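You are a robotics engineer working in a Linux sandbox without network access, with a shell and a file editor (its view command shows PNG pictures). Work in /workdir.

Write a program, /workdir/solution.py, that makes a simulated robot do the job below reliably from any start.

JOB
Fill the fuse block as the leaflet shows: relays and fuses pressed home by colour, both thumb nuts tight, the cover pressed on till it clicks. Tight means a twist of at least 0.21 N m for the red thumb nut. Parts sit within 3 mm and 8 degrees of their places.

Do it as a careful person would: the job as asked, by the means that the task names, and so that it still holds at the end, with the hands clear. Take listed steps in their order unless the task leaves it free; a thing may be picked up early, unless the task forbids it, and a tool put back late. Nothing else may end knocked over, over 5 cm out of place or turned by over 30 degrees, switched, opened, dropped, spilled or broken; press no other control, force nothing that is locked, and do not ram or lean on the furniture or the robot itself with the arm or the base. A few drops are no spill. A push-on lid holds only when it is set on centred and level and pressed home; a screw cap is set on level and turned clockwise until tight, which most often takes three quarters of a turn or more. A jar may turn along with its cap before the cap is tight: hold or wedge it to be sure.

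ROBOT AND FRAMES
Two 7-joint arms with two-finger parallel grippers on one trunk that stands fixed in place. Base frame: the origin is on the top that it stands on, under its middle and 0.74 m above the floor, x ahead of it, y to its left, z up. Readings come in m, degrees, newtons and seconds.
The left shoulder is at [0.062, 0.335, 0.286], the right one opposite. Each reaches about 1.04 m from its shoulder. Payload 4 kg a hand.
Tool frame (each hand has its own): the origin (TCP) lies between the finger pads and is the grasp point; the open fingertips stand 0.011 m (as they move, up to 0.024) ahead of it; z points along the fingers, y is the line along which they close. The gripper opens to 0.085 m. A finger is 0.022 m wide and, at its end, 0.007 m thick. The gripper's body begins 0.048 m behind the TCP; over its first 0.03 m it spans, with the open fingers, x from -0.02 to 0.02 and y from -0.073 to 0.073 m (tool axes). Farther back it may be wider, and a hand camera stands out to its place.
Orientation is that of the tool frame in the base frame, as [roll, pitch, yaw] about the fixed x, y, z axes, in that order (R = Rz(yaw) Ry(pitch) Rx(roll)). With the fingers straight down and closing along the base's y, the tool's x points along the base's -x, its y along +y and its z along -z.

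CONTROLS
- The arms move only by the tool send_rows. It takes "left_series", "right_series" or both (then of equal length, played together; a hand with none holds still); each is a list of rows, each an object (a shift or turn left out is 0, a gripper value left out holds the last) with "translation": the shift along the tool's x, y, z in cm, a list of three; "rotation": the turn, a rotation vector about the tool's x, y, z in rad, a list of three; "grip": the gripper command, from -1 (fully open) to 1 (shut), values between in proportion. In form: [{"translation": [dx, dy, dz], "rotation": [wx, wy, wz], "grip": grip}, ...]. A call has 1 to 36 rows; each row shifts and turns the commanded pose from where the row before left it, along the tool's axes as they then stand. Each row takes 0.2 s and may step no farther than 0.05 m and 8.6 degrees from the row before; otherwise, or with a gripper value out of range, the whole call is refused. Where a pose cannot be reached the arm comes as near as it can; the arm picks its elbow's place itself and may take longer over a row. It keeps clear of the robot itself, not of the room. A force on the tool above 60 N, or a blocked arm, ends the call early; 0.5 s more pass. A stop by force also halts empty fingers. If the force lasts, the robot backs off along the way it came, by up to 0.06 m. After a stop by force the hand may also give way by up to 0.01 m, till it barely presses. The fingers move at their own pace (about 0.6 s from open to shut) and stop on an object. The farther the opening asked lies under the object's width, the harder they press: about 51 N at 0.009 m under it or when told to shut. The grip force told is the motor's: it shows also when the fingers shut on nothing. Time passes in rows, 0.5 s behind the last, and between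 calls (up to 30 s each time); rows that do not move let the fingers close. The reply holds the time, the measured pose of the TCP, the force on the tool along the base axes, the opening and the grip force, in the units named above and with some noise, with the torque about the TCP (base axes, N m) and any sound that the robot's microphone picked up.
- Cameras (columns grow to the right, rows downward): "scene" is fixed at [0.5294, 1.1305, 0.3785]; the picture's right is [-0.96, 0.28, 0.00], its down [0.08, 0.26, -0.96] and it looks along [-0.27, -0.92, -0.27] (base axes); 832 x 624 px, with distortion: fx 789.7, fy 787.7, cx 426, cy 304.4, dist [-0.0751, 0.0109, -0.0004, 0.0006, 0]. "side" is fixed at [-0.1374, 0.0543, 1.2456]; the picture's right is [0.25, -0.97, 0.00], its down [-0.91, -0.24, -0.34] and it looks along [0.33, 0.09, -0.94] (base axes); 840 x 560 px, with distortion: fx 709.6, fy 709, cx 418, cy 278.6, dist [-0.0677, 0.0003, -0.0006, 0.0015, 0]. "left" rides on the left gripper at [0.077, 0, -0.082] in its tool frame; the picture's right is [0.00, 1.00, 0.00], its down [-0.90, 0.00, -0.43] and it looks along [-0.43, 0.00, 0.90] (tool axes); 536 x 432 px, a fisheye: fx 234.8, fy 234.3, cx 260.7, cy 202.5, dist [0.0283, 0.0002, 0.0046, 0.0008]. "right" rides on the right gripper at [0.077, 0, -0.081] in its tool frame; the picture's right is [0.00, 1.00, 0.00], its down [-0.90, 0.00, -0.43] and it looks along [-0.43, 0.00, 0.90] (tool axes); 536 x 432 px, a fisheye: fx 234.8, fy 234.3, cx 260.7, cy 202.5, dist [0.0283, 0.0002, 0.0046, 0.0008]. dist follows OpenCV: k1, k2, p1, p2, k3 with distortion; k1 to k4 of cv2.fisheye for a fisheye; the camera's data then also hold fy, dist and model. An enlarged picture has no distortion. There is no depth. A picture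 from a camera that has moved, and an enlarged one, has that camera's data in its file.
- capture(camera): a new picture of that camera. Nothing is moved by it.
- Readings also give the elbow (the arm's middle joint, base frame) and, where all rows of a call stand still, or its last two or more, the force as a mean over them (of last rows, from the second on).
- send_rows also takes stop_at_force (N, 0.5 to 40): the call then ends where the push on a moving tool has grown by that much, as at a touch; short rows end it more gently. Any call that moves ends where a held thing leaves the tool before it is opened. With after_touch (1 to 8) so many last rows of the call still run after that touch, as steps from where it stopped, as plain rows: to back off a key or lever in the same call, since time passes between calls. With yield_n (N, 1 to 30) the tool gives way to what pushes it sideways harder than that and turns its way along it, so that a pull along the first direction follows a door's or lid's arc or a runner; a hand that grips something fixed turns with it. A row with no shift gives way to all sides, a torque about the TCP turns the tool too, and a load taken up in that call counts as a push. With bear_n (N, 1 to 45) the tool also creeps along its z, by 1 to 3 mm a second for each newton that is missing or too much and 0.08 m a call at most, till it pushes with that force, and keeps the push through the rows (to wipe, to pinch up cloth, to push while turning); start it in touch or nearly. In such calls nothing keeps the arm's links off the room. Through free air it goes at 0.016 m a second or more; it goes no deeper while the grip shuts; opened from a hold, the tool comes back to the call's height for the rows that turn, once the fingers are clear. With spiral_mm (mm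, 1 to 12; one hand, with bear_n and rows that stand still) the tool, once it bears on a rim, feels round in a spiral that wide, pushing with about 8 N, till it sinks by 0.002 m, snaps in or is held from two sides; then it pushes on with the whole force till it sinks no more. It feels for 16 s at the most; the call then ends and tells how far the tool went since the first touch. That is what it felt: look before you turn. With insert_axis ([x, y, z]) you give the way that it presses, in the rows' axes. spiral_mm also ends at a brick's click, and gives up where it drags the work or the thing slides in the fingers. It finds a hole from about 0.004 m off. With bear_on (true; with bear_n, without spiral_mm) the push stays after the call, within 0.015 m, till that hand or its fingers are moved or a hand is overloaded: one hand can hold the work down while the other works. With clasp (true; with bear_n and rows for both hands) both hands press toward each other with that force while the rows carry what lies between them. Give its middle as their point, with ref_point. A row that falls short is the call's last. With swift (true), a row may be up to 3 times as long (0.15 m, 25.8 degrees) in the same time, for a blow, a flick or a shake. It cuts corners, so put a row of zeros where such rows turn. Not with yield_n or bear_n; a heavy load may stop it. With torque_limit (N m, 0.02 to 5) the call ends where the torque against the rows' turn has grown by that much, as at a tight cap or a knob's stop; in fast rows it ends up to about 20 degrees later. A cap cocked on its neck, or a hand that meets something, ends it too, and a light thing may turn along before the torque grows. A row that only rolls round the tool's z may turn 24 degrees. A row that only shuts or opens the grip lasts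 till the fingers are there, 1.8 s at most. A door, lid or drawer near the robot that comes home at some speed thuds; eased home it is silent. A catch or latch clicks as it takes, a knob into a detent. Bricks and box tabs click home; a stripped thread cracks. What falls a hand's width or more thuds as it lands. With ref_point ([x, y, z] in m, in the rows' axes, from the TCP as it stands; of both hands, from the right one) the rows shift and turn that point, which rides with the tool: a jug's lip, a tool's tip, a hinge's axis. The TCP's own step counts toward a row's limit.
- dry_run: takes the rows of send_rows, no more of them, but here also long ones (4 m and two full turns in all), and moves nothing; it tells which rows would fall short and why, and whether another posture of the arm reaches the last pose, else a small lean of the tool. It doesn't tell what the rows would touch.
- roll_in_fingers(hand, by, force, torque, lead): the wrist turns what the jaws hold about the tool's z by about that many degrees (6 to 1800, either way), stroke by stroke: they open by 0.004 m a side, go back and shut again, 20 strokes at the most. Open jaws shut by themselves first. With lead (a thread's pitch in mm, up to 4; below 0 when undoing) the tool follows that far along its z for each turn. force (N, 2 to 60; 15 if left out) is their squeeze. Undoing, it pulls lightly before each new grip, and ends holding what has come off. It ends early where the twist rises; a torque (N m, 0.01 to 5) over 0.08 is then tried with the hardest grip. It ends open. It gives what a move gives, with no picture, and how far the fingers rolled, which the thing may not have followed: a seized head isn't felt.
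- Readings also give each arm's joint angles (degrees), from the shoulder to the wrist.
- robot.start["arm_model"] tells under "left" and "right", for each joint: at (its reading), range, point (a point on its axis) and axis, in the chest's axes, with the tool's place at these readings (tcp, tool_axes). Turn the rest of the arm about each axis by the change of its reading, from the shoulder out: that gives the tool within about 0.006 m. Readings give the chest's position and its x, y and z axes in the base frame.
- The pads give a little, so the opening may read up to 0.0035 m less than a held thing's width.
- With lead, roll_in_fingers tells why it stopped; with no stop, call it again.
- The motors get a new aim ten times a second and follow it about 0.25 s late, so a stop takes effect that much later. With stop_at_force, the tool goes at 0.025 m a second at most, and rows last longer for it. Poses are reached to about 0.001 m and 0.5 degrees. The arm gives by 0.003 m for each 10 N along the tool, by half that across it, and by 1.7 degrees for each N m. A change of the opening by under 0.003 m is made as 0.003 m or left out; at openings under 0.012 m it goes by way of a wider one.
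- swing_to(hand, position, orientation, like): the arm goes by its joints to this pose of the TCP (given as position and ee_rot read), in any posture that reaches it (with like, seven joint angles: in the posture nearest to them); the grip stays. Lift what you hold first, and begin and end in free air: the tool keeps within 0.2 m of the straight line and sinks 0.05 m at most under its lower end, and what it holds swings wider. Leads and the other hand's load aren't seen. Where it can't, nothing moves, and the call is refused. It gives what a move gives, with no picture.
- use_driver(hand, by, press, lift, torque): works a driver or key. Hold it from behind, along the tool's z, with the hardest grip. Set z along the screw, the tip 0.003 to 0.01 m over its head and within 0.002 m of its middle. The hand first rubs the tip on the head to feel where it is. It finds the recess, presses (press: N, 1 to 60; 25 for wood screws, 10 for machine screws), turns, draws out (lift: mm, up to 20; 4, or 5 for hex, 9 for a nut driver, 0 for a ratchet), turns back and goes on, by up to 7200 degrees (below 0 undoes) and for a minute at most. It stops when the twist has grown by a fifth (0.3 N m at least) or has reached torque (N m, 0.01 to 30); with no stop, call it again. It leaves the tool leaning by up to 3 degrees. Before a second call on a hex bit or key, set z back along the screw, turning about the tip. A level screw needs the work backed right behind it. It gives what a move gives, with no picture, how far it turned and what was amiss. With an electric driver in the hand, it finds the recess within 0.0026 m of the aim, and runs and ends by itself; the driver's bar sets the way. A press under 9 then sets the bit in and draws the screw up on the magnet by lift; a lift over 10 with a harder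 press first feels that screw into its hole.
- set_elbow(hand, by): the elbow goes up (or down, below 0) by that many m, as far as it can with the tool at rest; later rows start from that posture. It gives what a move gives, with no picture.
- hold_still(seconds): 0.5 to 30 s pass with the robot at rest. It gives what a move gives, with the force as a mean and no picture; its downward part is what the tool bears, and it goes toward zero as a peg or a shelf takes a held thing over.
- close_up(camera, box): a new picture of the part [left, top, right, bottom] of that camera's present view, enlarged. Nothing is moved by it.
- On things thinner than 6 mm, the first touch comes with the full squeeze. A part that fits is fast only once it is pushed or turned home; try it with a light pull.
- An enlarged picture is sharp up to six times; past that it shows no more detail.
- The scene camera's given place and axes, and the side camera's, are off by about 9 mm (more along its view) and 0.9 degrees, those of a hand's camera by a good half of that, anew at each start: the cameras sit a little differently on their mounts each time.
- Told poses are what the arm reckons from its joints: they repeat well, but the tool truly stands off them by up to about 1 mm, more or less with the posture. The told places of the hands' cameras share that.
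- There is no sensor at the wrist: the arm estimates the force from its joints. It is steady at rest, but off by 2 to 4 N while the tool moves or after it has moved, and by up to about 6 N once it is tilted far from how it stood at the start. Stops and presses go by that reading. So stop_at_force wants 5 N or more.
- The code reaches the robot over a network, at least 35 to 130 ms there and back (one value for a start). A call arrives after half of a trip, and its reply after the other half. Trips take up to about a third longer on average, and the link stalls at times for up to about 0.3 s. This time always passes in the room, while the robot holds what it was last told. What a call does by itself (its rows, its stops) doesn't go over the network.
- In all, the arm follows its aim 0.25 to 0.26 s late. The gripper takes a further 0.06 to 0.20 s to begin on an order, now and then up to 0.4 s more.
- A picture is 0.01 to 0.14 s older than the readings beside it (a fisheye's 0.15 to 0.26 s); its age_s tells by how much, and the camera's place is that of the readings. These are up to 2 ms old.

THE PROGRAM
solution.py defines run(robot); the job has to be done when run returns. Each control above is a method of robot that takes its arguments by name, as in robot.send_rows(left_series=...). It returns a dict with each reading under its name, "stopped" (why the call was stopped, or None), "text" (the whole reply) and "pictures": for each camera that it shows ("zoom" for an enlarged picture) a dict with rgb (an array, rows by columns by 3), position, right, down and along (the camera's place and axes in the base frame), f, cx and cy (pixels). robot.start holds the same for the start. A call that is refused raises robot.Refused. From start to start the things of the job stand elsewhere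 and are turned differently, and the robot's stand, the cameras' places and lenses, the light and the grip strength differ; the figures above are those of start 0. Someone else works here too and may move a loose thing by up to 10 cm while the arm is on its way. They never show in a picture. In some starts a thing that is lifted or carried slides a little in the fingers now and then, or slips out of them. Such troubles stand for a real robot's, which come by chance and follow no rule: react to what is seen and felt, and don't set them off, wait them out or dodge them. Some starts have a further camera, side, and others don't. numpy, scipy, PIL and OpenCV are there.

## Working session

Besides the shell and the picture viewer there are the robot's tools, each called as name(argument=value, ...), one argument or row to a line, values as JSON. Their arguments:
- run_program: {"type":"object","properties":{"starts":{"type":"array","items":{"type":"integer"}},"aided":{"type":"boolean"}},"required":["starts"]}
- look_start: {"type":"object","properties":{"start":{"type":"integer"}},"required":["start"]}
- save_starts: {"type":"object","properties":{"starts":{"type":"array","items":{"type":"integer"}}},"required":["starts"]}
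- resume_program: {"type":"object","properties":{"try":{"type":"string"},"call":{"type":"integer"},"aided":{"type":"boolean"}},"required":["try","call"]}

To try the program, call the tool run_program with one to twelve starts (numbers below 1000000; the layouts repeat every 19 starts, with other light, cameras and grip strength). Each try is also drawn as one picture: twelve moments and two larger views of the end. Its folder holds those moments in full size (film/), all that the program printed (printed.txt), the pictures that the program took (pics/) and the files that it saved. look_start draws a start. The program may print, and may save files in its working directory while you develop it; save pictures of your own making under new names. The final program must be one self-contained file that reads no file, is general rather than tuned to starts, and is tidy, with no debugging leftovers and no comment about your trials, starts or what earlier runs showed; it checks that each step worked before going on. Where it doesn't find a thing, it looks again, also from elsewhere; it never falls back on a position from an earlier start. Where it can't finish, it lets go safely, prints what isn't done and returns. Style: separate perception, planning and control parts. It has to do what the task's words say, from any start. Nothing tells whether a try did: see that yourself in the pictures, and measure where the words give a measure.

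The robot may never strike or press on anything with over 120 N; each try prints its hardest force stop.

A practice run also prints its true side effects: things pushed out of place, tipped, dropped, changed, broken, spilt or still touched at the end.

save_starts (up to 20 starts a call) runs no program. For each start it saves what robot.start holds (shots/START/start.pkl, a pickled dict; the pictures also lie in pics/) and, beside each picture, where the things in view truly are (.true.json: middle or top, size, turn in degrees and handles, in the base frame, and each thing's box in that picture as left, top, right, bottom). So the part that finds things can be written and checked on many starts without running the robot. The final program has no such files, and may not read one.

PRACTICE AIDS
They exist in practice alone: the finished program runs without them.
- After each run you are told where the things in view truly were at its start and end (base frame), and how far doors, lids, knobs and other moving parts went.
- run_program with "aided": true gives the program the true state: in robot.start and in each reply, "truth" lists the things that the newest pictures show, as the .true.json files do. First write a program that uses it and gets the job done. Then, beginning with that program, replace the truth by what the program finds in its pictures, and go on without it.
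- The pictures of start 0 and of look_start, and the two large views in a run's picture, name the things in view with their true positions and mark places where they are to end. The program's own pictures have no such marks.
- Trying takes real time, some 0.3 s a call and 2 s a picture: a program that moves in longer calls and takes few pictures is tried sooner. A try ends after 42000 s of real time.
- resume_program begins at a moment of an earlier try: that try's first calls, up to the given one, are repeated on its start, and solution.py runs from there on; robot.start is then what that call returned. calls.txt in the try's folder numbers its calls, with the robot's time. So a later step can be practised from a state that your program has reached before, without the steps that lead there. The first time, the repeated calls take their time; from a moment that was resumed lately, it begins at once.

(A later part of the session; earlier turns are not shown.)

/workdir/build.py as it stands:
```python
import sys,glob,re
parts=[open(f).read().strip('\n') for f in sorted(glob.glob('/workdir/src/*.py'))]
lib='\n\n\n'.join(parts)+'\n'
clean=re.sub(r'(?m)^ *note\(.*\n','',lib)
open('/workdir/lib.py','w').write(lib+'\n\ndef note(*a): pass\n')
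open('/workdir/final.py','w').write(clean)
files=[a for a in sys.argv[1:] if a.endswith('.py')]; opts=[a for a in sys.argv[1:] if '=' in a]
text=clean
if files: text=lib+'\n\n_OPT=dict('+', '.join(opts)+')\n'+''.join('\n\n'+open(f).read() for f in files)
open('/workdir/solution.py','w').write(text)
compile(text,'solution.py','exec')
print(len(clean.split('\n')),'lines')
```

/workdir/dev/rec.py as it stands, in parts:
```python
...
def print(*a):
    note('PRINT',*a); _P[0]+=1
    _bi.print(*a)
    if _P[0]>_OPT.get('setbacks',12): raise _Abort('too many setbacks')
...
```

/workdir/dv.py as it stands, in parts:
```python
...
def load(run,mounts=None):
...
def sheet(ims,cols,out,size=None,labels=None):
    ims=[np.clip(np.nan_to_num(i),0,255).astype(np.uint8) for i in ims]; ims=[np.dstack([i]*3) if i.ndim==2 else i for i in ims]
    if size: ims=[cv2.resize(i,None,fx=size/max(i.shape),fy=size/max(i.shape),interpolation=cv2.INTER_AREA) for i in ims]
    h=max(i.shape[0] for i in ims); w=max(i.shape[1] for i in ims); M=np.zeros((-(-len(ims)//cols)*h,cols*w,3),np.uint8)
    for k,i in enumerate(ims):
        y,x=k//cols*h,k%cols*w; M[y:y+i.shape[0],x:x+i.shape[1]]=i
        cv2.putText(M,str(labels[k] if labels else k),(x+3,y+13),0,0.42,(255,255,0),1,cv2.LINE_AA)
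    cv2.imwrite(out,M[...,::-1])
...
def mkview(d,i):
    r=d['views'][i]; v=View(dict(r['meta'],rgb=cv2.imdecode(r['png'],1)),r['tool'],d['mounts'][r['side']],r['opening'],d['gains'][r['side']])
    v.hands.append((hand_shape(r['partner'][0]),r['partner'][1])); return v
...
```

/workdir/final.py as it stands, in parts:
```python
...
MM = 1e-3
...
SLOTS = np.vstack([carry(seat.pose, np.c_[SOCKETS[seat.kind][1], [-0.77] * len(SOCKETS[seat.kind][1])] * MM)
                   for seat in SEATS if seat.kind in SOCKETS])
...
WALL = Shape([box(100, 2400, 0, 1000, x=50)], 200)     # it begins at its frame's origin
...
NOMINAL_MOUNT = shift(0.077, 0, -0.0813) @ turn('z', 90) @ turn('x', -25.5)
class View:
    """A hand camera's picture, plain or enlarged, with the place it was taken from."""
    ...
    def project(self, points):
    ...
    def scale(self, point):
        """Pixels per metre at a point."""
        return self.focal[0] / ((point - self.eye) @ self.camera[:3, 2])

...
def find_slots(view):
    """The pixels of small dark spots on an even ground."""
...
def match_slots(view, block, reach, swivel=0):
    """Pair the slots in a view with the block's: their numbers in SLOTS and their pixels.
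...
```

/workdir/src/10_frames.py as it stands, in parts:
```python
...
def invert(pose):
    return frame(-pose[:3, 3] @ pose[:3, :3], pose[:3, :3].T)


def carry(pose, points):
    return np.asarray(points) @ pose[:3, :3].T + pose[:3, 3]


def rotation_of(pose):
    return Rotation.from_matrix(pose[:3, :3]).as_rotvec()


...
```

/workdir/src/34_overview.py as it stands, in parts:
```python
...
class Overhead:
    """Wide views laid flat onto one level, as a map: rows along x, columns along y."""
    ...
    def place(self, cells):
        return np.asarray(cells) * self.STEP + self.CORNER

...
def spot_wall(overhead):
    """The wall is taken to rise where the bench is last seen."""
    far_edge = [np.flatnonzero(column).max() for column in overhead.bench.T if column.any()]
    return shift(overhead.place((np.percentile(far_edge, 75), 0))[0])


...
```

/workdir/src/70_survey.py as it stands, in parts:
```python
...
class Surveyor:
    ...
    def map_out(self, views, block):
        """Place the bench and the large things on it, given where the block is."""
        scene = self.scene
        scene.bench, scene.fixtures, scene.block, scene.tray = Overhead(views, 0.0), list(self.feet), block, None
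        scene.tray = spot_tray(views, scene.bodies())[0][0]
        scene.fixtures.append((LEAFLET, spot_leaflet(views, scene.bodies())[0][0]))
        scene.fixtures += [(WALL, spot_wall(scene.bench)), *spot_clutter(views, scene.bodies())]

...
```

View /tmp/v.png

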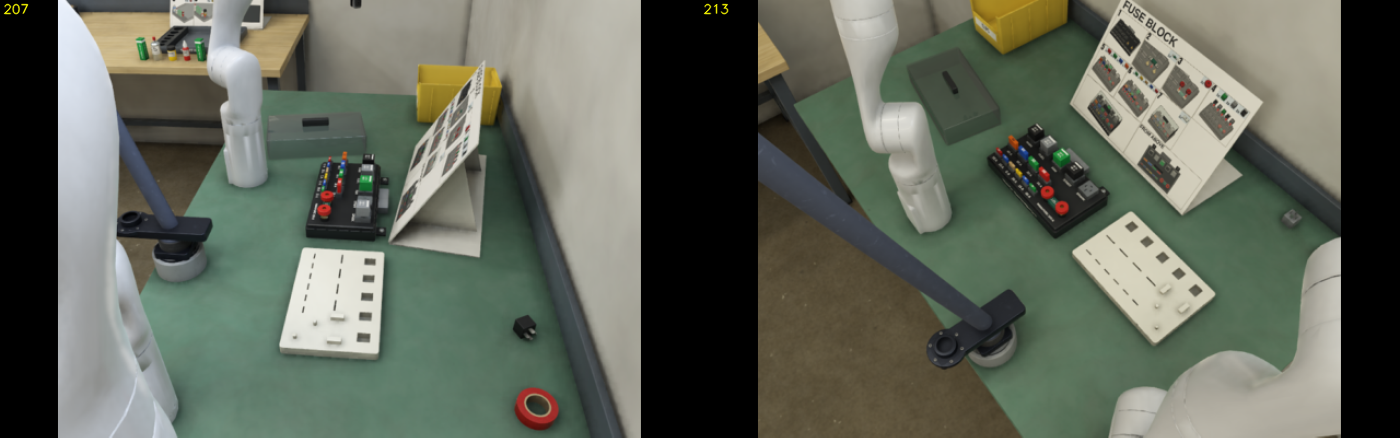

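```bash
cd /workdir && cat src/42_route.py
```

```text
# ======================================================================================
# Planning: room to move, routes and places to look from
# ======================================================================================

def room(moving, bodies, enough=0.03):
    """The least distance from some bodies to others, but no more than enough."""
    least = enough
    for pair in itertools.product(moving, bodies):
        (first, first_pose), (second, second_pose) = pair
        apart = np.linalg.norm(carry(first_pose, first.middle) - carry(second_pose, second.middle))
        if apart > first.radius + second.radius + least:
            continue
        for (shape, pose), (other, other_pose) in (pair, pair[::-1]):
            points = carry(invert(other_pose) @ pose, shape.skeleton)
            near = np.all((points > other.bounds[0] - least) & (points < other.bounds[1] + least), 1)
            if near.any():
                least = min(least, other.distances(points[near]).min())
    return least


def lowest(bodies):
    return min(carry(pose, shape.corners)[:, 2].min() for shape, pose in bodies)


def tipped(heading, lean):
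    """The turn that tips fingers which point down towards a heading."""
    return turn('z', heading) @ turn('y', -lean) @ turn('z', -heading)


@dataclass
class Stance:
    """A tool pose with the posture that one arm takes for it."""
    arm: 'Arm'
    pose: np.ndarray
    joints: np.ndarray
    strain: float

    @property
    def travel(self):
        return np.abs(self.joints - self.arm.joints).max()


def stance(arm, pose):
    joints, strain = arm.chain.posture(pose)
    return None if joints is None else Stance(arm, pose, joints, strain)


def arms_apart(first, first_joints, second, second_joints):
    """The least distance between the middle lines of two arms, up to their wrists."""
    a, b = first.chain.spine(first_joints), second.chain.spine(second_joints)
    return np.linalg.norm(a[:, None] - b, axis=2).min()


class Router:
    """Finds ways for one arm between the things, and places from which it sees them."""
    MARGIN = 22 * MM

    def __init__(self, scene):
        self.scene = scene

    def room_at(self, arm, pose, joints, heed_partner=True):
        bodies, partner = self.scene.bodies(), arm.partner
        least = lowest(arm.bodies(pose))
        if heed_partner:
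            bodies = bodies + partner.bodies(partner.pose)
            least = min(least, arms_apart(arm, joints, partner, partner.joints) - 0.1)
        return min(least, room(arm.bodies(pose), bodies))

    def routes(self, goal, detours):
        """The free ones among the first so many ways to a goal, as lists of stances to swing through."""
        arm = goal.arm
        ends = Stance(arm, arm.pose, arm.joints, 0), goal
        rooms = [self.room_at(arm, end.pose, end.joints) for end in ends]

        def is_free(joints):
            pose = arm.chain.forward(joints)[0]
            margins = [least - 0.3 * abs(least) + 0.05 * gap_between(pose, end.pose)[0] for least, end in zip(rooms, ends)]
            return self.room_at(arm, pose, joints) >= min(self.MARGIN, *margins)

        for detour in itertools.islice(self.detours(*ends), detours if rooms[1] > 2 * MM else 0):
            pieces = list(itertools.pairwise([ends[0], *detour, goal]))
            if all(detour) and all(is_free(joints) for a, b in pieces for joints in steps(a.joints, b.joints, 3)):
                yield [leg for a, b in pieces for leg in self.legs(a, b)]

    @staticmethod
    def detours(start, goal):
        """Lists of stances to go by, from none to far-fetched ones; None stands for one out of reach."""
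        arm, chance = goal.arm, np.random.default_rng(0)

        def raised(pose, height):
            return stance(arm, shift(z=max(height - pose[2, 3], 0.03)) @ pose)

        yield []
        for height in (0.22, 0.34):
            yield [raised(between(start.pose, goal.pose, 0.5), height)]
            yield [raised(start.pose, height)]
            yield [raised(goal.pose, height)]
            yield [raised(start.pose, height), raised(goal.pose, height)]
        while True:
            spot = chance.uniform([0.25, -0.1, 0.2], [0.55, 0.6, 0.5]) * [1, arm.outward, 1]
            aside = stance(arm, downward(spot, chance.uniform(-120, 120)))
            yield [aside]
            yield [stance(arm, backed(start.pose, 0.08)), aside, stance(arm, backed(goal.pose, 0.08))]

    @staticmethod
    def legs(start, end):
        """Split a swing until the tool stays near the straight line in each piece."""
        chain = end.arm.chain
        joints = (start.joints + end.joints) / 2
        middle = Stance(end.arm, chain.forward(joints)[0], joints, 0)
        ends = np.array([start.pose[:3, 3], end.pose[:3, 3]])
        if np.linalg.norm(middle.pose[:3, 3] - ends.mean(0)) < 0.12 and middle.pose[2, 3] > ends[:, 2].min() - 0.03:
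            return [end]
        return Router.legs(start, middle) + Router.legs(middle, end)

    def viewpoints(self, arms, target, distance, cost=None):
        """Stances from which a camera sees the target from that far, the handiest first."""
        options = []
        for arm, yaw, lean, slant in itertools.product(arms, range(0, 360, 30), (0, 18, -18, 36), (20, 0)):
            away = target - arm.chain.shoulder
            pose = tipped(np.degrees(np.arctan2(away[1], away[0])), lean) @ downward((0, 0, 0), yaw)
            sight = (pose @ turn('y', -slant))[:3, 2]
            pose[:3, 3] = target - distance * sight - carry(pose, NOMINAL_MOUNT[:3, 3])
            option = stance(arm, pose)
            if option and option.strain < 9:
                total = option.strain + option.travel / 40 + 8 * (1 + sight[2]) + (cost(pose, sight) if cost else 0)
                options.append((total, len(options), option))
        for _, _, option in sorted(options):
            eye = carry(option.pose, NOMINAL_MOUNT[:3, 3])
            if (lowest(option.arm.bodies(option.pose)) > 0.09
                    and self.room_at(option.arm, option.pose, option.joints, False) >= self.MARGIN
                    and not hidden(target[None] + 0.02 * UP, eye, self.scene.fixtures).any()):
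                yield option


def steps(start, end, stride):
    """Evenly spaced postures after start, up to end."""
    return np.linspace(start, end, int(np.abs(end - start).max() // stride) + 2)[1:]
```

```bash
cd /workdir && grep -n "def spot_wall" -A16 src/34_overview.py; grep -n "def clearances" -A22 src/34_overview.py; grep -n "def near" -A8 src/34_overview.py; cat dev/sc.py; grep -h "^#[0-9]* t[0-9]* v[0-9]* begin" runs/051_start*/log.txt runs/048_start*/log.txt | awk '{printf "%s ", $6}'; echo; cat src/22_hand.py
```

```text
120:def spot_wall(overhead):
121-    """The wall is taken to rise where the bench is last seen."""
122-    far_edge = [np.flatnonzero(column).max() for column in overhead.bench.T if column.any()]
123-    return shift(overhead.place((np.percentile(far_edge, 75), 0))[0])
124-
125-
126-def spot_clutter(views, known):
127-    """Bodies for the large, brightly coloured things that have no part in the job."""
128-    overhead = Overhead(views, 60 * MM, known)
129-    coloured = np.uint8((overhead.saturation > 0.6) & (overhead.value > 70) & ~overhead.green)
130-    bodies = []
131-    for outline in cv2.findContours(coloured, cv2.RETR_EXTERNAL, cv2.CHAIN_APPROX_SIMPLE)[0]:
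132-        centre, size, angle = cv2.minAreaRect(np.ascontiguousarray(outline[:, 0, ::-1]))
133-        width, depth = np.array(size) * overhead.STEP / MM
134-        if cv2.contourArea(outline) * overhead.STEP ** 2 > (36 * MM) ** 2 and min(width, depth) > 50:
135-            shape = Shape([box(width + 10, depth + 10, 0, min(max(width, depth), 140))], 10)
136-            bodies.append((shape, shift(*overhead.place(centre)) @ turn('z', angle)))
57:    def clearances(self, bodies, bench_edge=False):
58-        """For each cell, how far it is from the nearest body as seen from above, or else from the bench's edge."""
59-        covered = np.uint8(~self.bench & bench_edge)
60-        for shape, pose in bodies:
61-            outline = cv2.convexHull(np.int32(self.cells(carry(pose, shape.corners))[:, ::-1]))
62-            cv2.fillConvexPoly(covered, outline, 1)
63-        return cv2.distanceTransform(1 - covered, cv2.DIST_L2, 3) * self.STEP
64-
65-    def matches(self, image, layers, count=3, headings=range(0, 360, 3)):
66-        """The level poses on the open bench at which a pattern fits the image best, with their scores.
67-
68-        The pattern is painted in layers; each is a weight for the image's mean over it and
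69-        a list of rectangles (width, depth, x, y in mm).
70-        """
71-        reach = max(np.hypot(w / 2 + abs(x), d / 2 + abs(y)) for _, layer in layers for w, d, x, y in layer)
72-        half = int(reach * MM / self.STEP)
73-        offsets = np.stack(np.mgrid[-half:half + 1, -half:half + 1], -1) * self.STEP / MM
74-        best, turned = np.zeros(image.shape), np.zeros(image.shape)
75-        for heading in headings:
76-            local, painted = offsets @ turn('z', heading)[:2, :2], np.full(offsets.shape[:2], -1)
77-            for number, (_, layer) in enumerate(layers):
78-                for width, depth, x, y in layer:
79-                    painted[(np.abs(local[..., 0] - x) <= width / 2) & (np.abs(local[..., 1] - y) <= depth / 2)] = number
52:    def near(self, point, reach=0.05):
53-        """Whether some of the bench lies within reach of a point."""
54-        low, high = np.maximum(self.cells([point - reach, point + reach]), 0).astype(int)
55-        return self.bench[low[0]:high[0], low[1]:high[1]].any()
56-
57-    def clearances(self, bodies, bench_edge=False):
58-        """For each cell, how far it is from the nearest body as seen from above, or else from the bench's edge."""
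59-        covered = np.uint8(~self.bench & bench_edge)
60-        for shape, pose in bodies:
"""offline scene from a recorded run"""
from dev.emul import *
def world_at(run,i):
    d=pickle.load(open(sorted(glob.glob(f'runs/{run}*/rec.pkl'))[-1],'rb'))
    class R: Refused=RuntimeError; start=d['start']
    link=Link(R); L=Arm(link,'left'); Rr=Arm(link,'right'); L.partner,Rr.partner=Rr,L
    sc=mkscene(d,i); sc.bench=Overhead.__new__(Overhead); sc.bench.bench=sc.bench.seen=d['bench']
    r=d['views'][i]
    for a in (L,Rr):
        a.mount,a.block=d['mounts'][a.side],d['blocks'][a.side]
        if a.side==r['side']: put(a,r['joints'],r['opening'])
        else: put(a,stance(a,r['partner'][1]).joints,r['partner'][0])
        if a.side in r['state']['loads']: a.load,a.load_width=mkpart(r['state']['loads'][a.side][0]),r['state']['loads'][a.side][1]
    return L,Rr,sc,d
0.662 0.662 0.657 0.655 0.652 0.655 0.670 0.660 0.665 0.660 0.660 0.662 0.665 0.657 0.667 0.660 0.665 0.657 0.652 0.657 0.660 0.662 0.670 0.657 
def tip_reach(opening):
    """How far the fingertips stand ahead of the tool's origin."""
    return np.sqrt(0.0571 ** 2 - (opening / 2 - 0.0049) ** 2) - 0.0325


def hand_shape(opening):
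    return hand_shape_in_steps(round(opening / (0.5 * MM)))


@functools.cache
def hand_shape_in_steps(half_millimetres):
    """The gripper, its camera and the wrist in the tool's frame."""
    gap = half_millimetres / 4
    tip = tip_reach(2 * gap * MM) / MM
    solids = [box(40, 80, -95, -48), disc(84, -170, -80), disc(92, -355, -170),
              box(42, 46, -118, -76, 79), box(50, 92, -178, -132, 62), box(24, 50, -128, -78, -48)]
    for side in (turn('z', 0), turn('z', 180)):
        sideways = side @ frame(axes=np.array([[0, 0, 1], [1, 0, 0], [0, 1, 0]]))
        knuckle = [(gap, tip - 40), (12, -62), (45, -75), (min(gap + 55, 73), tip - 88), (gap + 28, tip - 40)]
        solids += [box(22, 7, tip - 37.5, tip, y=gap + 3.5, place=side),
                   box(15, 7, tip - 42, tip - 6, y=gap + 10, place=side),
                   Solid(knuckle, -19.5, 19.5, place=sideways)]
    return Shape(solids, 4)
```

```bash
cd /workdir && sed -n 1,51p src/34_overview.py; grep -n "def greenness" -A6 src/*.py; cat dev/emul.py | head -20; ./py - <<'E'
from dv import *
ims=[]
for run in ('051_start188','048_start171','051_start184'):
    d=pickle.load(open(f'runs/{run}/rec.pkl','rb'))
    W=[mkview(d,i) for i,r in enumerate(d['views']) if r['tag']=='wide'][:6]
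    o=Overhead(W,0.0); im=np.clip(np.nan_to_num(o.image if hasattr(o,'image') else o.colours),0,255).astype(np.uint8).copy()
    cs=cv2.findContours(np.uint8(o.bench),cv2.RETR_LIST,cv2.CHAIN_APPROX_NONE)[0]; cv2.drawContours(im,cs,-1,(255,0,255),1)
    print(run,im.shape,spot_wall(o)[0,3],o.place((0,0)),o.place(im.shape[:2]))
    ims.append(im[::-1,::-1])
sheet(ims,1,'/tmp/v.png')
E
```

```text
# ======================================================================================
# Perception: the large things, from an overview of the bench
# ======================================================================================

def greenness(rgb):
    return (rgb[..., 1] - rgb[..., 0]) / (rgb[..., 1] + rgb[..., 0] + 20.0)


def white_balance(views):
    """The gains that make the large white things in a camera's wide views a pale cream."""
    pixels = np.vstack([view.rgb[:view.size[1] // 2].reshape(-1, 3) for view in views])
    pixels = pixels[pixels.max(1) < 252]
    white = np.median(pixels[pixels.min(1) >= np.percentile(pixels.min(1), 95)], 0)
    gains = np.array([1.0, 0.985, 0.94]) / white
    return gains / gains.mean()


class Overhead:
    """Wide views laid flat onto one level, as a map: rows along x, columns along y."""
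    STEP = 2.5 * MM
    CORNER = np.array([-0.15, -1.1])

    def __init__(self, views, height, known=()):
        grid = np.stack(np.mgrid[:400, :880], -1) * self.STEP + self.CORNER
        points = np.dstack([grid, np.full(grid.shape[:2], height)])
        self.rgb, best = np.zeros((*grid.shape[:2], 3), np.float32), np.full(grid.shape[:2], 0.6)
        for view in views:
            pixels, steepness = view.project(points), unit(view.eye - points)[..., 2]
            across, down = np.moveaxis((pixels - view.centre) / view.focal, -1, 0)
            past_fingers = (down < 0.13) | ((np.abs(across) < 0.27) & (down < 0.45))
            clear = view.holds(pixels) & past_fingers & (np.hypot(across, down) < 1.0) & (steepness > 0.6)
            colours = pick_pixels(view.colours, pixels)
            bench = clear & (greenness(colours) > 0.04)
            take = clear & (steepness > best)
            if bench.sum() > 1000:
                self.rgb[take], best[take] = colours[take] * 110 / np.median(colours[bench]), steepness[take]
        self.seen = best > 0.6
        self.hue, self.saturation, self.value = np.moveaxis(cv2.cvtColor(self.rgb, cv2.COLOR_RGB2HSV), -1, 0)
        self.green = greenness(self.rgb) > 0.04
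        spots = cv2.findNonZero(cv2.erode(np.uint8(self.green & (self.value > 70)), np.ones((9, 9))))
        self.bench = cv2.fillConvexPoly(np.zeros(best.shape, np.uint8), cv2.convexHull(spots), 1) > 0
        self.dark = np.clip((125 - self.value) / 50, 0, 1) * (self.bench & ~self.green)
        self.white = np.clip((self.rgb.min(2) - 120) / 20, 0, 1) * (self.bench & ~self.green)
        self.open = self.bench & (self.clearances(known) > 25 * MM)

    def place(self, cells):
        return np.asarray(cells) * self.STEP + self.CORNER

    def cells(self, points):
        return (np.asarray(points)[..., :2] - self.CORNER) / self.STEP

src/34_overview.py:5:def greenness(rgb):
src/34_overview.py-6-    return (rgb[..., 1] - rgb[..., 0]) / (rgb[..., 1] + rgb[..., 0] + 20.0)
src/34_overview.py-7-
src/34_overview.py-8-
src/34_overview.py-9-def white_balance(views):
src/34_overview.py-10-    """The gains that make the large white things in a camera's wide views a pale cream."""
src/34_overview.py-11-    pixels = np.vstack([view.rgb[:view.size[1] // 2].reshape(-1, 3) for view in views])
"""offline emulation of arm readings"""
from dev.plan import *
def put(arm,joints,opening=None):
    T=arm.chain.forward(np.array(joints,float))[0]; r=arm.link.reading=dict(arm.link.reading)
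    r[arm.side+'_joint angles']=list(joints); r[arm.side+'_position']=T[:3,3]; r[arm.side+'_ee_rot']=Rotation.from_matrix(T[:3,:3]).as_euler('xyz',degrees=True); arm.aim=T
    if opening is not None: r[arm.side+'_opening']=openingTraceback (most recent call last):
  File "<stdin>", line 6, in <module>
AttributeError: 'Overhead' object has no attribute 'colours'
```

View /tmp/v.png

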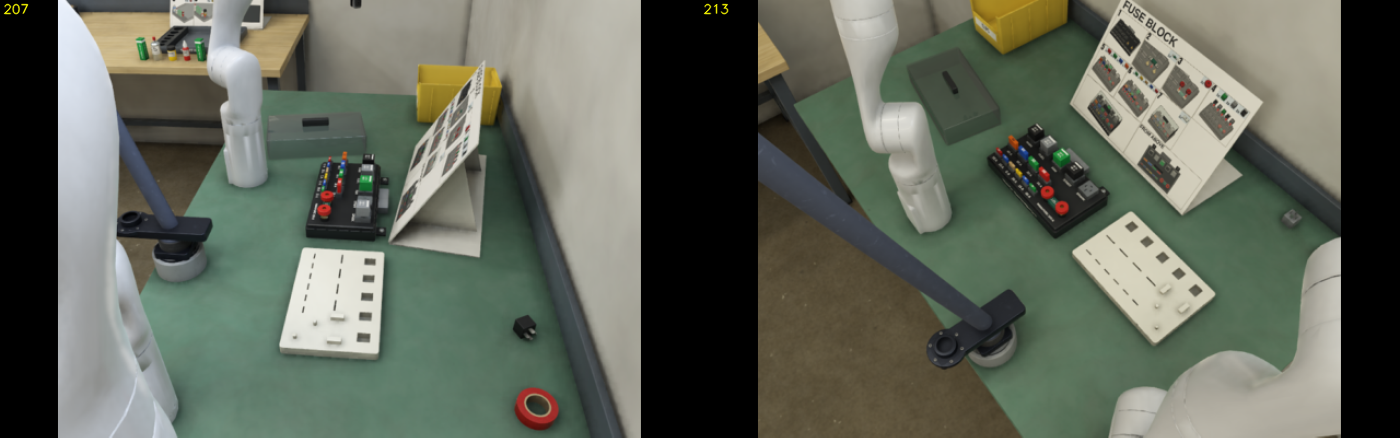

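```bash
cd /workdir && ./py - <<'E'
from dv import *
ims=[]
for run in ('051_start188','048_start171','051_start184'):
    d=pickle.load(open(f'runs/{run}/rec.pkl','rb'))
    W=[mkview(d,i) for i,r in enumerate(d['views']) if r['tag']=='wide'][:6]
    o=Overhead(W,0.0); im=np.clip(np.nan_to_num(o.rgb),0,255).astype(np.uint8).copy()
    cs=cv2.findContours(np.uint8(o.bench),cv2.RETR_LIST,cv2.CHAIN_APPROX_NONE)[0]; cv2.drawContours(im,cs,-1,(255,0,255),1)
    print(run,im.shape,spot_wall(o)[0,3],o.place((0,0)),o.place(im.shape[:2]))
    ims.append(im[::-1,::-1])
sheet(ims,1,'/tmp/v.png')
E
```

```text
051_start188 (400, 880, 3) 0.67 [-0.15 -1.1 ] [0.85 1.1 ]
048_start171 (400, 880, 3) 0.6625 [-0.15 -1.1 ] [0.85 1.1 ]
051_start184 (400, 880, 3) 0.6575 [-0.15 -1.1 ] [0.85 1.1 ]
```

View /tmp/v.png

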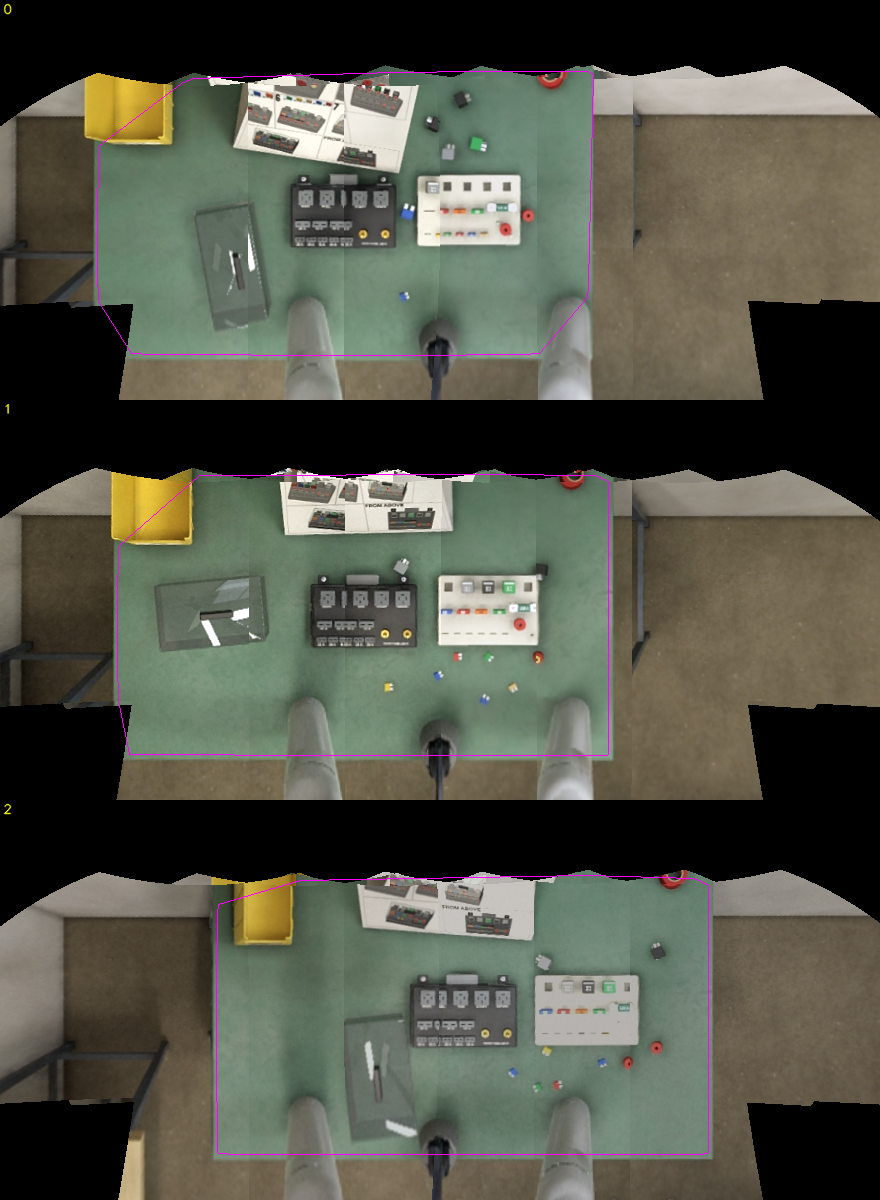

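```bash
cd /workdir
python build.py dev/rec.py setbacks=8 tmax=3200; cat src/36_slots.py
```

```text
2774 lines
# ======================================================================================
# Perception: the block's slots, which tell where it is and how each camera sits
# ======================================================================================

SLOT_LEVEL = 46 * MM


def find_slots(view):
    """The pixels of small dark spots on an even ground."""
    per_mm = view.scale(view.on_level(view.size / 2, SLOT_LEVEL)) * MM
    grey = cv2.GaussianBlur(view.rgb.mean(2, dtype=np.float32), (0, 0), 0.7)
    wide, narrow = round_kernel(2.1 * per_mm), round_kernel(1.0 * per_mm)
    span = len(wide)
    darkness = 1 - grey / np.maximum(cv2.morphologyEx(grey, cv2.MORPH_CLOSE, wide), 1)
    count, labels, boxes, _ = cv2.connectedComponentsWithStats(np.uint8(darkness > 0.3))
    found = []
    for label in range(1, count):
        left, top, width, height, area = boxes[label]
        if not 3 < area / per_mm ** 2 < 45 or not view.holds(np.array([[left, top], [left + width, top + height]]), span).all():
            continue
        window = np.s_[top - span:top + height + span, left - span:left + width + span]
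        spot = np.uint8(labels[window] == label)
        ground = grey[window][cv2.dilate(spot, wide) > cv2.dilate(spot, narrow)]
        if len(ground) and np.percentile(ground, 10) > 0.7 * np.median(ground) > 35:
            moments = cv2.moments(spot * (darkness[window] - 0.25))
            found.append([moments['m10'] / moments['m00'] + left - span, moments['m01'] / moments['m00'] + top - span])
    return np.reshape(found, (-1, 2))


def match_slots(view, block, reach, swivel=0):
    """Pair the slots in a view with the block's: their numbers in SLOTS and their pixels.

    The block may be off by that reach and by that many degrees; in that case the camera's height is unsure too.
    """
    pixels = find_slots(view)
    best = np.zeros(0, int), np.zeros((0, 2))
    if not len(pixels):
        return best
    seen = carry(invert(block), np.array([view.on_level(pixels, height) for height in SLOTS[:, 2]]))[..., :2]
    centre = SLOTS.mean(0)
    for angle, zoom in itertools.product(np.arange(-swivel, swivel + 1), np.arange(0.86, 1.15, 0.02) if swivel else (1,)):
        offsets = seen - (zoom * carry(turn('z', angle), SLOTS - centre) + centre)[:, None, :2]
        slots, spots = np.nonzero(np.linalg.norm(offsets, axis=2) < reach)
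        if len(slots):
            offsets = offsets[slots, spots]
            group = max(cKDTree(offsets).query_ball_point(offsets, 2 * MM), key=len)
            if len(group) > len(best[0]):
                best = slots[group], pixels[spots[group]]
    return best


def calibrate(cameras, block):
    """For each camera its mount and the block's pose, from its views with their matched slots.

    The arms may put the block in slightly different places, but they agree on its heading.
    """
    spread = np.r_[[6 * MM] * 3, np.radians([0.7] * 3), [30 * MM] * 2]

    def poses(guess):
        return [(NOMINAL_MOUNT @ twist(motion[:6]), block @ shift(*motion[6:]) @ turn('z', 10 * guess[0]))
                for motion in guess[1:].reshape(-1, 8) * spread]

    def misfits(guess):
        errors = [guess]
        for (mount, pose), sightings in zip(poses(guess), cameras):
            for view, slots, pixels in sightings:
                view.camera, points = view.tool @ mount, carry(pose, SLOTS[slots])
                errors.append((view.project(points) - pixels).ravel() / view.scale(points.mean(0)) / (0.4 * MM))
        return np.concatenate(errors)

    guess = least_squares(misfits, np.zeros(1 + 8 * len(cameras)), loss='soft_l1').x
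    return poses(guess) if np.median(np.abs(misfits(guess))) < 1.2 else None


def local_block(view, block, near, blockers):
    """The block's pose as the slots near a point give it in this view, or None. Half hidden ones don't count."""
    slots, pixels = match_slots(view, block, 3 * MM)
    points = carry(block, SLOTS[slots])
    whole = ~hidden(points, view.eye, [*blockers, *view.hands], 4 * MM)
    points, pixels = points[whole], pixels[whole]
    if len(points) < 2:
        return None
    offsets = np.array([view.on_level(pixel, point[2]) for pixel, point in zip(pixels, points)]) - points
    sights = unit(points - view.eye)
    offsets -= sights * (offsets * sights).sum(1, keepdims=True)    # one view does not tell how far away they are
    weights = 1 / (np.linalg.norm(points - near, axis=1) + 20 * MM) ** 2
    return frame(np.average(offsets, 0, weights) * [1, 1, 0]) @ block
```

run_program(
  starts=[212],
  aided=true,
)

```text
start 212: the program ran to its end; ended at 2301 s after 1022 calls; force stops 0; side effects: none; picture: runs/054_start212/film.png
truly, at the start (base frame, m): main fuse middle [0.333, -0.156, 0.028], turned -90.0 degrees; black plug-in relay middle [0.383, -0.072, 0.025], turned -90.0 degrees; grey plug-in relay middle [0.417, 0.085, 0.014], turned 153.0 degrees; green plug-in relay middle [0.383, -0.12, 0.025], turned -90.0 degrees; black plug-in relay middle [0.383, -0.168, 0.025], turned -90.0 degrees; grey plug-in relay middle [0.383, -0.024, 0.025], turned -90.0 degrees; orange maxi fuse middle [0.325, -0.056, 0.023], turned -90.0 degrees; blue maxi fuse middle [0.325, 0.028, 0.023], turned -90.0 degrees; green maxi fuse middle [0.325, -0.098, 0.023], turned -90.0 degrees; red maxi fuse middle [0.325, -0.014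, 0.023], turned -90.0 degrees; red blade fuse middle [0.269, -0.055, 0.021], turned -90.0 degrees; blue blade fuse middle [0.137, 0.128, 0.002], turned -174.0 degrees; beige blade fuse middle [0.09, -0.099, 0.002], turned 114.0 degrees; yellow blade fuse middle [0.131, 0.036, 0.002], turned 21.0 degrees; blue blade fuse middle [0.196, -0.113, 0.002], turned 176.0 degrees; green blade fuse middle [0.174, -0.018, 0.002], turned -175.0 degrees
truly, at the end (base frame, m): main fuse middle [0.276, 0.158, 0.045], turned -90.0 degrees; black plug-in relay middle [0.359, 0.336, 0.055], turned -90.0 degrees; grey plug-in relay middle [0.359, 0.144, 0.055], turned -90.0 degrees; green plug-in relay middle [0.359, 0.24, 0.055], turned -90.0 degrees; black plug-in relay middle [0.359, 0.192, 0.055], turned -90.0 degrees; grey plug-in relay middle [0.359, 0.288, 0.055], turned -90.0 degrees; orange maxi fuse middle [0.3, 0.343, 0.054], turned -90.0 degrees; blue maxi fuse middle [0.3, 0.304, 0.054], turned -90.0 degrees; green maxi fuse middle [0.3, 0.266, 0.055], turned 90.0 degrees; red maxi fuse middle [0.286, 0.229, 0.046], turned -90.0 degrees; red blade fuse middle [0.269, -0.055, 0.021], turned -90.0 degrees; blue blade fuse middle [0.137, 0.128, 0.002], turned -174.0 degrees; beige blade fuse middle [0.09, -0.099, 0.002], turned 114.0 degrees; yellow blade fuse middle [0.131, 0.036, 0.002], turned 21.0 degrees; blue blade fuse middle [0.196, -0.113, 0.002], turned 176.0 degrees; green blade fuse middle [0.174, -0.018, 0.002], turned -175.0 degrees
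grey relay (SPARK): the part is not where it seemed to be
grey relay (SPARK): the grey relay is not home
green maxi fuse (30 A): the right arm was stopped: stopped (right hand): the held thing left the tool; the commanded pose is now the measured one
green maxi fuse (30 A): the green maxi fuse does not stay put in the fingers
green maxi fuse (30 A): the green maxi fuse does not stay put in the fingers
red maxi fuse (50 A): the red maxi fuse does not stay put in the fingers
red maxi fuse (50 A): the red maxi fuse does not stay put in the fingers
red maxi fuse (50 A): the red maxi fuse is not home
red maxi fuse (50 A): the left hand did not get through: stopped in row 3 (left hand): the force on the tool changed by as much as was asked; the commanded pose now lies on the row's line, as far along as the tool got
ABORT too many setbacks
```

```bash
cd /workdir && python build.py && grep -E "calibrate|begin" runs/054_start212/log.txt | cut -c1-200; grep -E "pick_for|measure_load|held|line_up|PRINT" runs/054_start212/log.txt | sed -n 1,75p | cut -c1-150
```

```text
2774 lines
#45 t100 v14 calibrate True [358.853 239.598] -89.86 [361.352 239.193] -89.86 cpu 2.9
#54 t123 v17 begin wall 0.660 19 [] cpu 25.9
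#54 t123 v17 pick_for == teal main fuse (125 A): right fit at [ 0.335 -0.155  0.028] q0.80 up 1.00 lean 0 gripcost 0.3 
#67 t145 v20 measure_load right 1 moved [-0.4 -1.4 -0.5] ang 0.8 q 0.82
#67 t145 v20       held err [-0.4 -3.5 -0. ] tilt 0/0
#67 t145 v20 line_up 125 A right lean 0 block None
#73 t153 v21 pick_for == red thumb nut (inner stud): left fit at [ 0.293 -0.23   0.009] q0.97 up 1.00 lean 0 gripcost 0.7 
#89 t190 v24 measure_load left 1 moved [ 0.1 -0.2  0.3] ang 0.5 q 0.90
#89 t190 v24 line_up inner stud left lean 0 block [0.1 0.1 0. ]
#105 t380 v25 pick_for == red thumb nut (outer stud): left fit at [ 0.186 -0.206  0.009] q0.93 up 1.00 lean 0 gripcost 0.7 
#118 t400 v28 measure_load left 1 moved [ 0.1 -0.2  0.3] ang 0.1 q 0.89
#118 t400 v28 line_up outer stud left lean 0 block None
#134 t589 v29 pick_for == black relay (MAIN): left fit at [ 0.385 -0.071  0.031] q0.91 up 1.00 lean 0 gripcost 0.2 
#147 t611 v32 measure_load left 1 moved [-0.1  0.1  0.9] ang 2.0 q 0.93
#147 t611 v32       held err [ 0.2 -0.3  0.9] tilt 0/2
#147 t611 v32 line_up MAIN left lean 0 block [0.4 0.2 0. ]
#159 t627 v33 pick_for == grey relay (FUEL): left fit at [ 0.383 -0.024  0.03 ] q0.90 up 1.00 lean 0 gripcost 0.2 
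#172 t648 v36 measure_load left 1 moved [-0.5 -0.2  0.5] ang 1.7 q 0.87
#172 t648 v36       held err [-0.2 -0.8  0.4] tilt 0/2
#172 t648 v36 line_up FUEL left lean 0 block [0.4 0.2 0. ]
#183 t663 v37 pick_for == green relay (FAN): left fit at [ 0.383 -0.12   0.03 ] q0.91 up 1.00 lean 0 gripcost 0.2 
#196 t683 v40 measure_load left 1 moved [-0.3 -0.1  0.8] ang 1.8 q 0.86
#196 t683 v40       held err [0.3 0.  0.6] tilt 0/2
#196 t683 v40 line_up FAN left lean 0 block [0.2 0.2 0. ]
#208 t699 v41 pick_for == black relay (START): left fit at [ 0.383 -0.169  0.03 ] q0.92 up 1.00 lean 0 gripcost 0.2 cpu 2.2
#221 t720 v44 measure_load left 1 moved [-0.3  0.2  0.5] ang 0.3 q 0.91
#221 t720 v44       held err [ 0.  -0.4  0.6] tilt 0/0
#221 t720 v44 line_up START left lean 0 block [0.1 0.  0. ]
#233 t737 v45 pick_for == grey relay (SPARK): right pass at [0.423 0.083 0.014] q0.78 up -0.00 lean 0 gripcost 0.2 cpu 2.6
#239 t767 v46 PRINT grey relay (SPARK): the part is not where it seemed to be
#242 t772 v47 pick_for == grey relay (SPARK): left pass at [0.465 0.039 0.014] q0.87 up -0.00 lean 0 gripcost 0.1 cpu 2.4
#260 t814 v51 measure_load left 2 moved [-0.8 -0.3  3. ] ang 1.1 q 0.71
#260 t814 v51       held err [-0.6 -0.1  1. ] tilt 47/46
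#263 t816 v53 measure_load left 2 moved [-1.7  0.5  1.8] ang 4.5 q 0.69
#263 t816 v53       held err [-2.2  0.3  2.5] tilt 47/51
#274 t841 v54 measure_load right 1 moved [-1.3 -1.  -1. ] ang 3.0 q 0.76
#274 t841 v54       held err [-5.9 -2.4  4.8] tilt 3/3
#274 t841 v54 line_up SPARK right lean 0 block None
#281 t857 v56 measure_load right 2 moved [-0.1 -0.3 -0.7] ang 3.2 q 0.77
#281 t857 v56       held err [-1.6  3.2  0.1] tilt 43/44
#286 t871 v57 measure_load right 1 moved [ 0.7  0.1 -0.4] ang 2.6 q 0.81
#286 t871 v57       held err [-5.5 -3.1  3. ] tilt 1/3
#286 t871 v57 line_up SPARK right lean 1 block None
#339 t943 v58 PRINT grey relay (SPARK): the grey relay is not home
#342 t946 v59 pick_for == grey relay (SPARK): right fit at [0.361 0.144 0.07 ] q0.87 up 1.00 lean 3 gripcost 0.2 cpu 2.3
#355 t964 v62 measure_load right 1 moved [-0.5 -1.4  0.1] ang 0.7 q 0.88
#355 t964 v62       held err [-4.2 -2.   1.1] tilt 2/1
#355 t964 v62 line_up SPARK right lean 0 block None
#359 t975 v62     send_rows right bear_n=10 spiral_mm=4 F [1.1, -0.6, 0.8] w 0.028 the right tool went since the first touch: [0.0007, -0.0021, -0.005
#368 t986 v63 pick_for == orange maxi fuse (40 A): right fit at [ 0.325 -0.056  0.029] q0.87 up 1.00 lean 10 gripcost 3.6 
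#382 t1009 v66 measure_load right 1 moved [-0.3 -1.1 -0.1] ang 0.6 q 0.84
#382 t1009 v66       held err [-2.6  2.1  2.3] tilt 2/0
#382 t1009 v66 line_up 40 A right lean 10 block [ 1.3 -0.6  0. ]
#386 t1021 v66     send_rows right bear_n=10 spiral_mm=4 F [0.3, 1.1, 1.5] w 0.0088 the right tool went since the first touch: [-0.0033, -0.0033, -0.0
#395 t1033 v67 pick_for == blue maxi fuse (60 A): right fit at [0.326 0.028 0.029] q0.98 up 1.00 lean 0 gripcost 0.2 
#409 t1055 v70 measure_load right 1 moved [-0.5 -1.1  0.2] ang 0.9 q 0.78
#409 t1055 v70       held err [-1.8  2.3  2.2] tilt 2/1
#409 t1055 v70 line_up 60 A right lean 0 block [ 0.9 -0.1  0. ]
#413 t1067 v70     send_rows right bear_n=10 spiral_mm=4 F [1.5, -0.3, 1.6] w 0.0088 the right tool went since the first touch: [-0.0029, -0.0026, -0.
#421 t1076 v71 pick_for == green maxi fuse (30 A): right fit at [ 0.327 -0.101  0.029] q0.92 up 1.00 lean 0 gripcost 0.2 
#432 t1096 v73     swing_to right F [1.1, -1.4, 1.0] w 0.0 stopped (right hand): the held thing left the tool; the commanded pose is now the measured 
#432 t1096 v73 PRINT green maxi fuse (30 A): the right arm was stopped: stopped (right hand): the held thing left the tool; the commanded pose is now 
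#438 t1103 v75 pick_for == green maxi fuse (30 A): left pass at [0.376 0.07  0.011] q0.88 up -1.00 lean 0 gripcost 0.3 
#459 t1150 v79 measure_load left 2 moved [ 2.8 -0.1 -1.1] ang 5.1 q 0.76
#459 t1150 v79       held err [ 2.1  0.2 -1.3] tilt 92/92
#462 t1152 v81 measure_load left 2 moved [ 0.1  0.2 -1.4] ang 2.8 q 0.79
#462 t1152 v81       held err [ 2.6  0.3 -2.8] tilt 92/90
#474 t1183 v82 measure_load right 1 moved [-1.9 -0.3 -1.4] ang 1.2 q 0.56
#474 t1183 v82       held err [-4.6 -3.9  7.1] tilt 1/1
#474 t1183 v82 line_up 30 A right lean 0 block [1.9 0.9 0. ]
#481 t1196 v84 measure_load right 2 moved [10.5 -0.3 -3. ] ang 0.7 q 0.70
#481 t1196 v84       held err [ 3.7 -5.7 -0.2] tilt 45/45
#486 t1208 v85 measure_load right 1 moved [-2.4 -0.5 -1.6] ang 14.8 q 0.57
#486 t1208 v85       held err [ 6.  -3.9  2.4] tilt 1/15
#486 t1208 v85 line_up 30 A right lean 1 block [1.9 1.  0. ]
#494 t1222 v87 measure_load right 2 moved [2.5 0.4 1.5] ang 14.6 q 0.69
#494 t1222 v87       held err [ 4.  -5.8  0.5] tilt 45/45
```

```bash
cd /workdir && ./py - <<'E'
from dv import *
d=pickle.load(open('runs/054_start212/rec.pkl','rb'))
for s in('left','right'):
    m=invert(NOMINAL_MOUNT)@d['mounts'][s]; print(s,m[:3,3]/MM,np.degrees(rotation_of(m)),d['blocks'][s][:3,3]/MM)
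ims=[];lab=[]
for i,r in enumerate(d['views']):
    if r['tag']!='calibrate': continue
    v=View(dict(r['meta'],rgb=cv2.imdecode(r['png'],1)),r['tool'],NOMINAL_MOUNT,r['opening'],d['gains'][r['side']])
    sl,px=match_slots(v,r['state']['block'],60*MM,7); allp=find_slots(v)
    w=mkview(d,i); pts=carry(d['blocks'][r['side']],SLOTS[sl]); e=(w.project(pts)-px)/w.scale(pts.mean(0))/MM
    print(i,r['side'],len(allp),len(sl),'med %.2f max %.2f'%(np.median(np.abs(e)),np.abs(e).max()),'mean',e.mean(0),(r['tool'][:3,3]/MM).round(),Rotation.from_matrix(r['tool'][:3,:3]).as_euler('xyz',degrees=True).round())
    im=v.rgb.copy()
    for p in allp: cv2.circle(im,tuple(p.round().astype(int)),6,(255,0,0),1)
    for p in px: cv2.circle(im,tuple(p.round().astype(int)),6,(0,255,0),1)
    for p in w.project(carry(d['blocks'][r['side']],SLOTS)): cv2.circle(im,tuple(p.round().astype(int)),1,(255,255,0),-1)
    if r['side']=='right': ims.append(im); lab.append(str(i))
sheet(ims,2,'/tmp/v.png',labels=lab)
E
```

```text
left [-5.09 -1.36  4.53] [0.48 0.04 0.09] [358.85 239.6    0.  ]
right [-2.25  5.77  3.58] [-0.64  1.26 -0.64] [361.35 239.19   0.  ]
6 left 55 36 med 0.06 max 0.30 mean [0.07 0.03] [285. 251. 187.] [-169.   14.   31.]
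7 left 48 36 med 0.13 max 0.48 mean [-0.15  0.06] [308. 204. 162.] [180.   0. -60.]
8 left 47 36 med 0.22 max 0.69 mean [ 0.06 -0.42] [350. 293. 155.] [ 168.  -14. -149.]
9 left 57 35 med 0.11 max 0.56 mean [0.04 0.23] [387. 200. 174.] [ 180.   -0. -180.]
10 right 59 40 med 0.23 max 0.60 mean [-0.14  0.31] [310. 218. 175.] [-180.   -0.   90.]
11 right 72 37 med 0.41 max 0.95 mean [ 0.29 -0.48] [387. 199. 174.] [180.  -0. 180.]
12 right 41 30 med 0.66 max 1.64 mean [-0.77  0.55] [277. 289. 192.] [-165.   33.  -85.]
13 right 49 32 med 0.36 max 1.19 mean [ 0.54 -0.27] [305. 200. 162.] [180.  -0.   0.]
```

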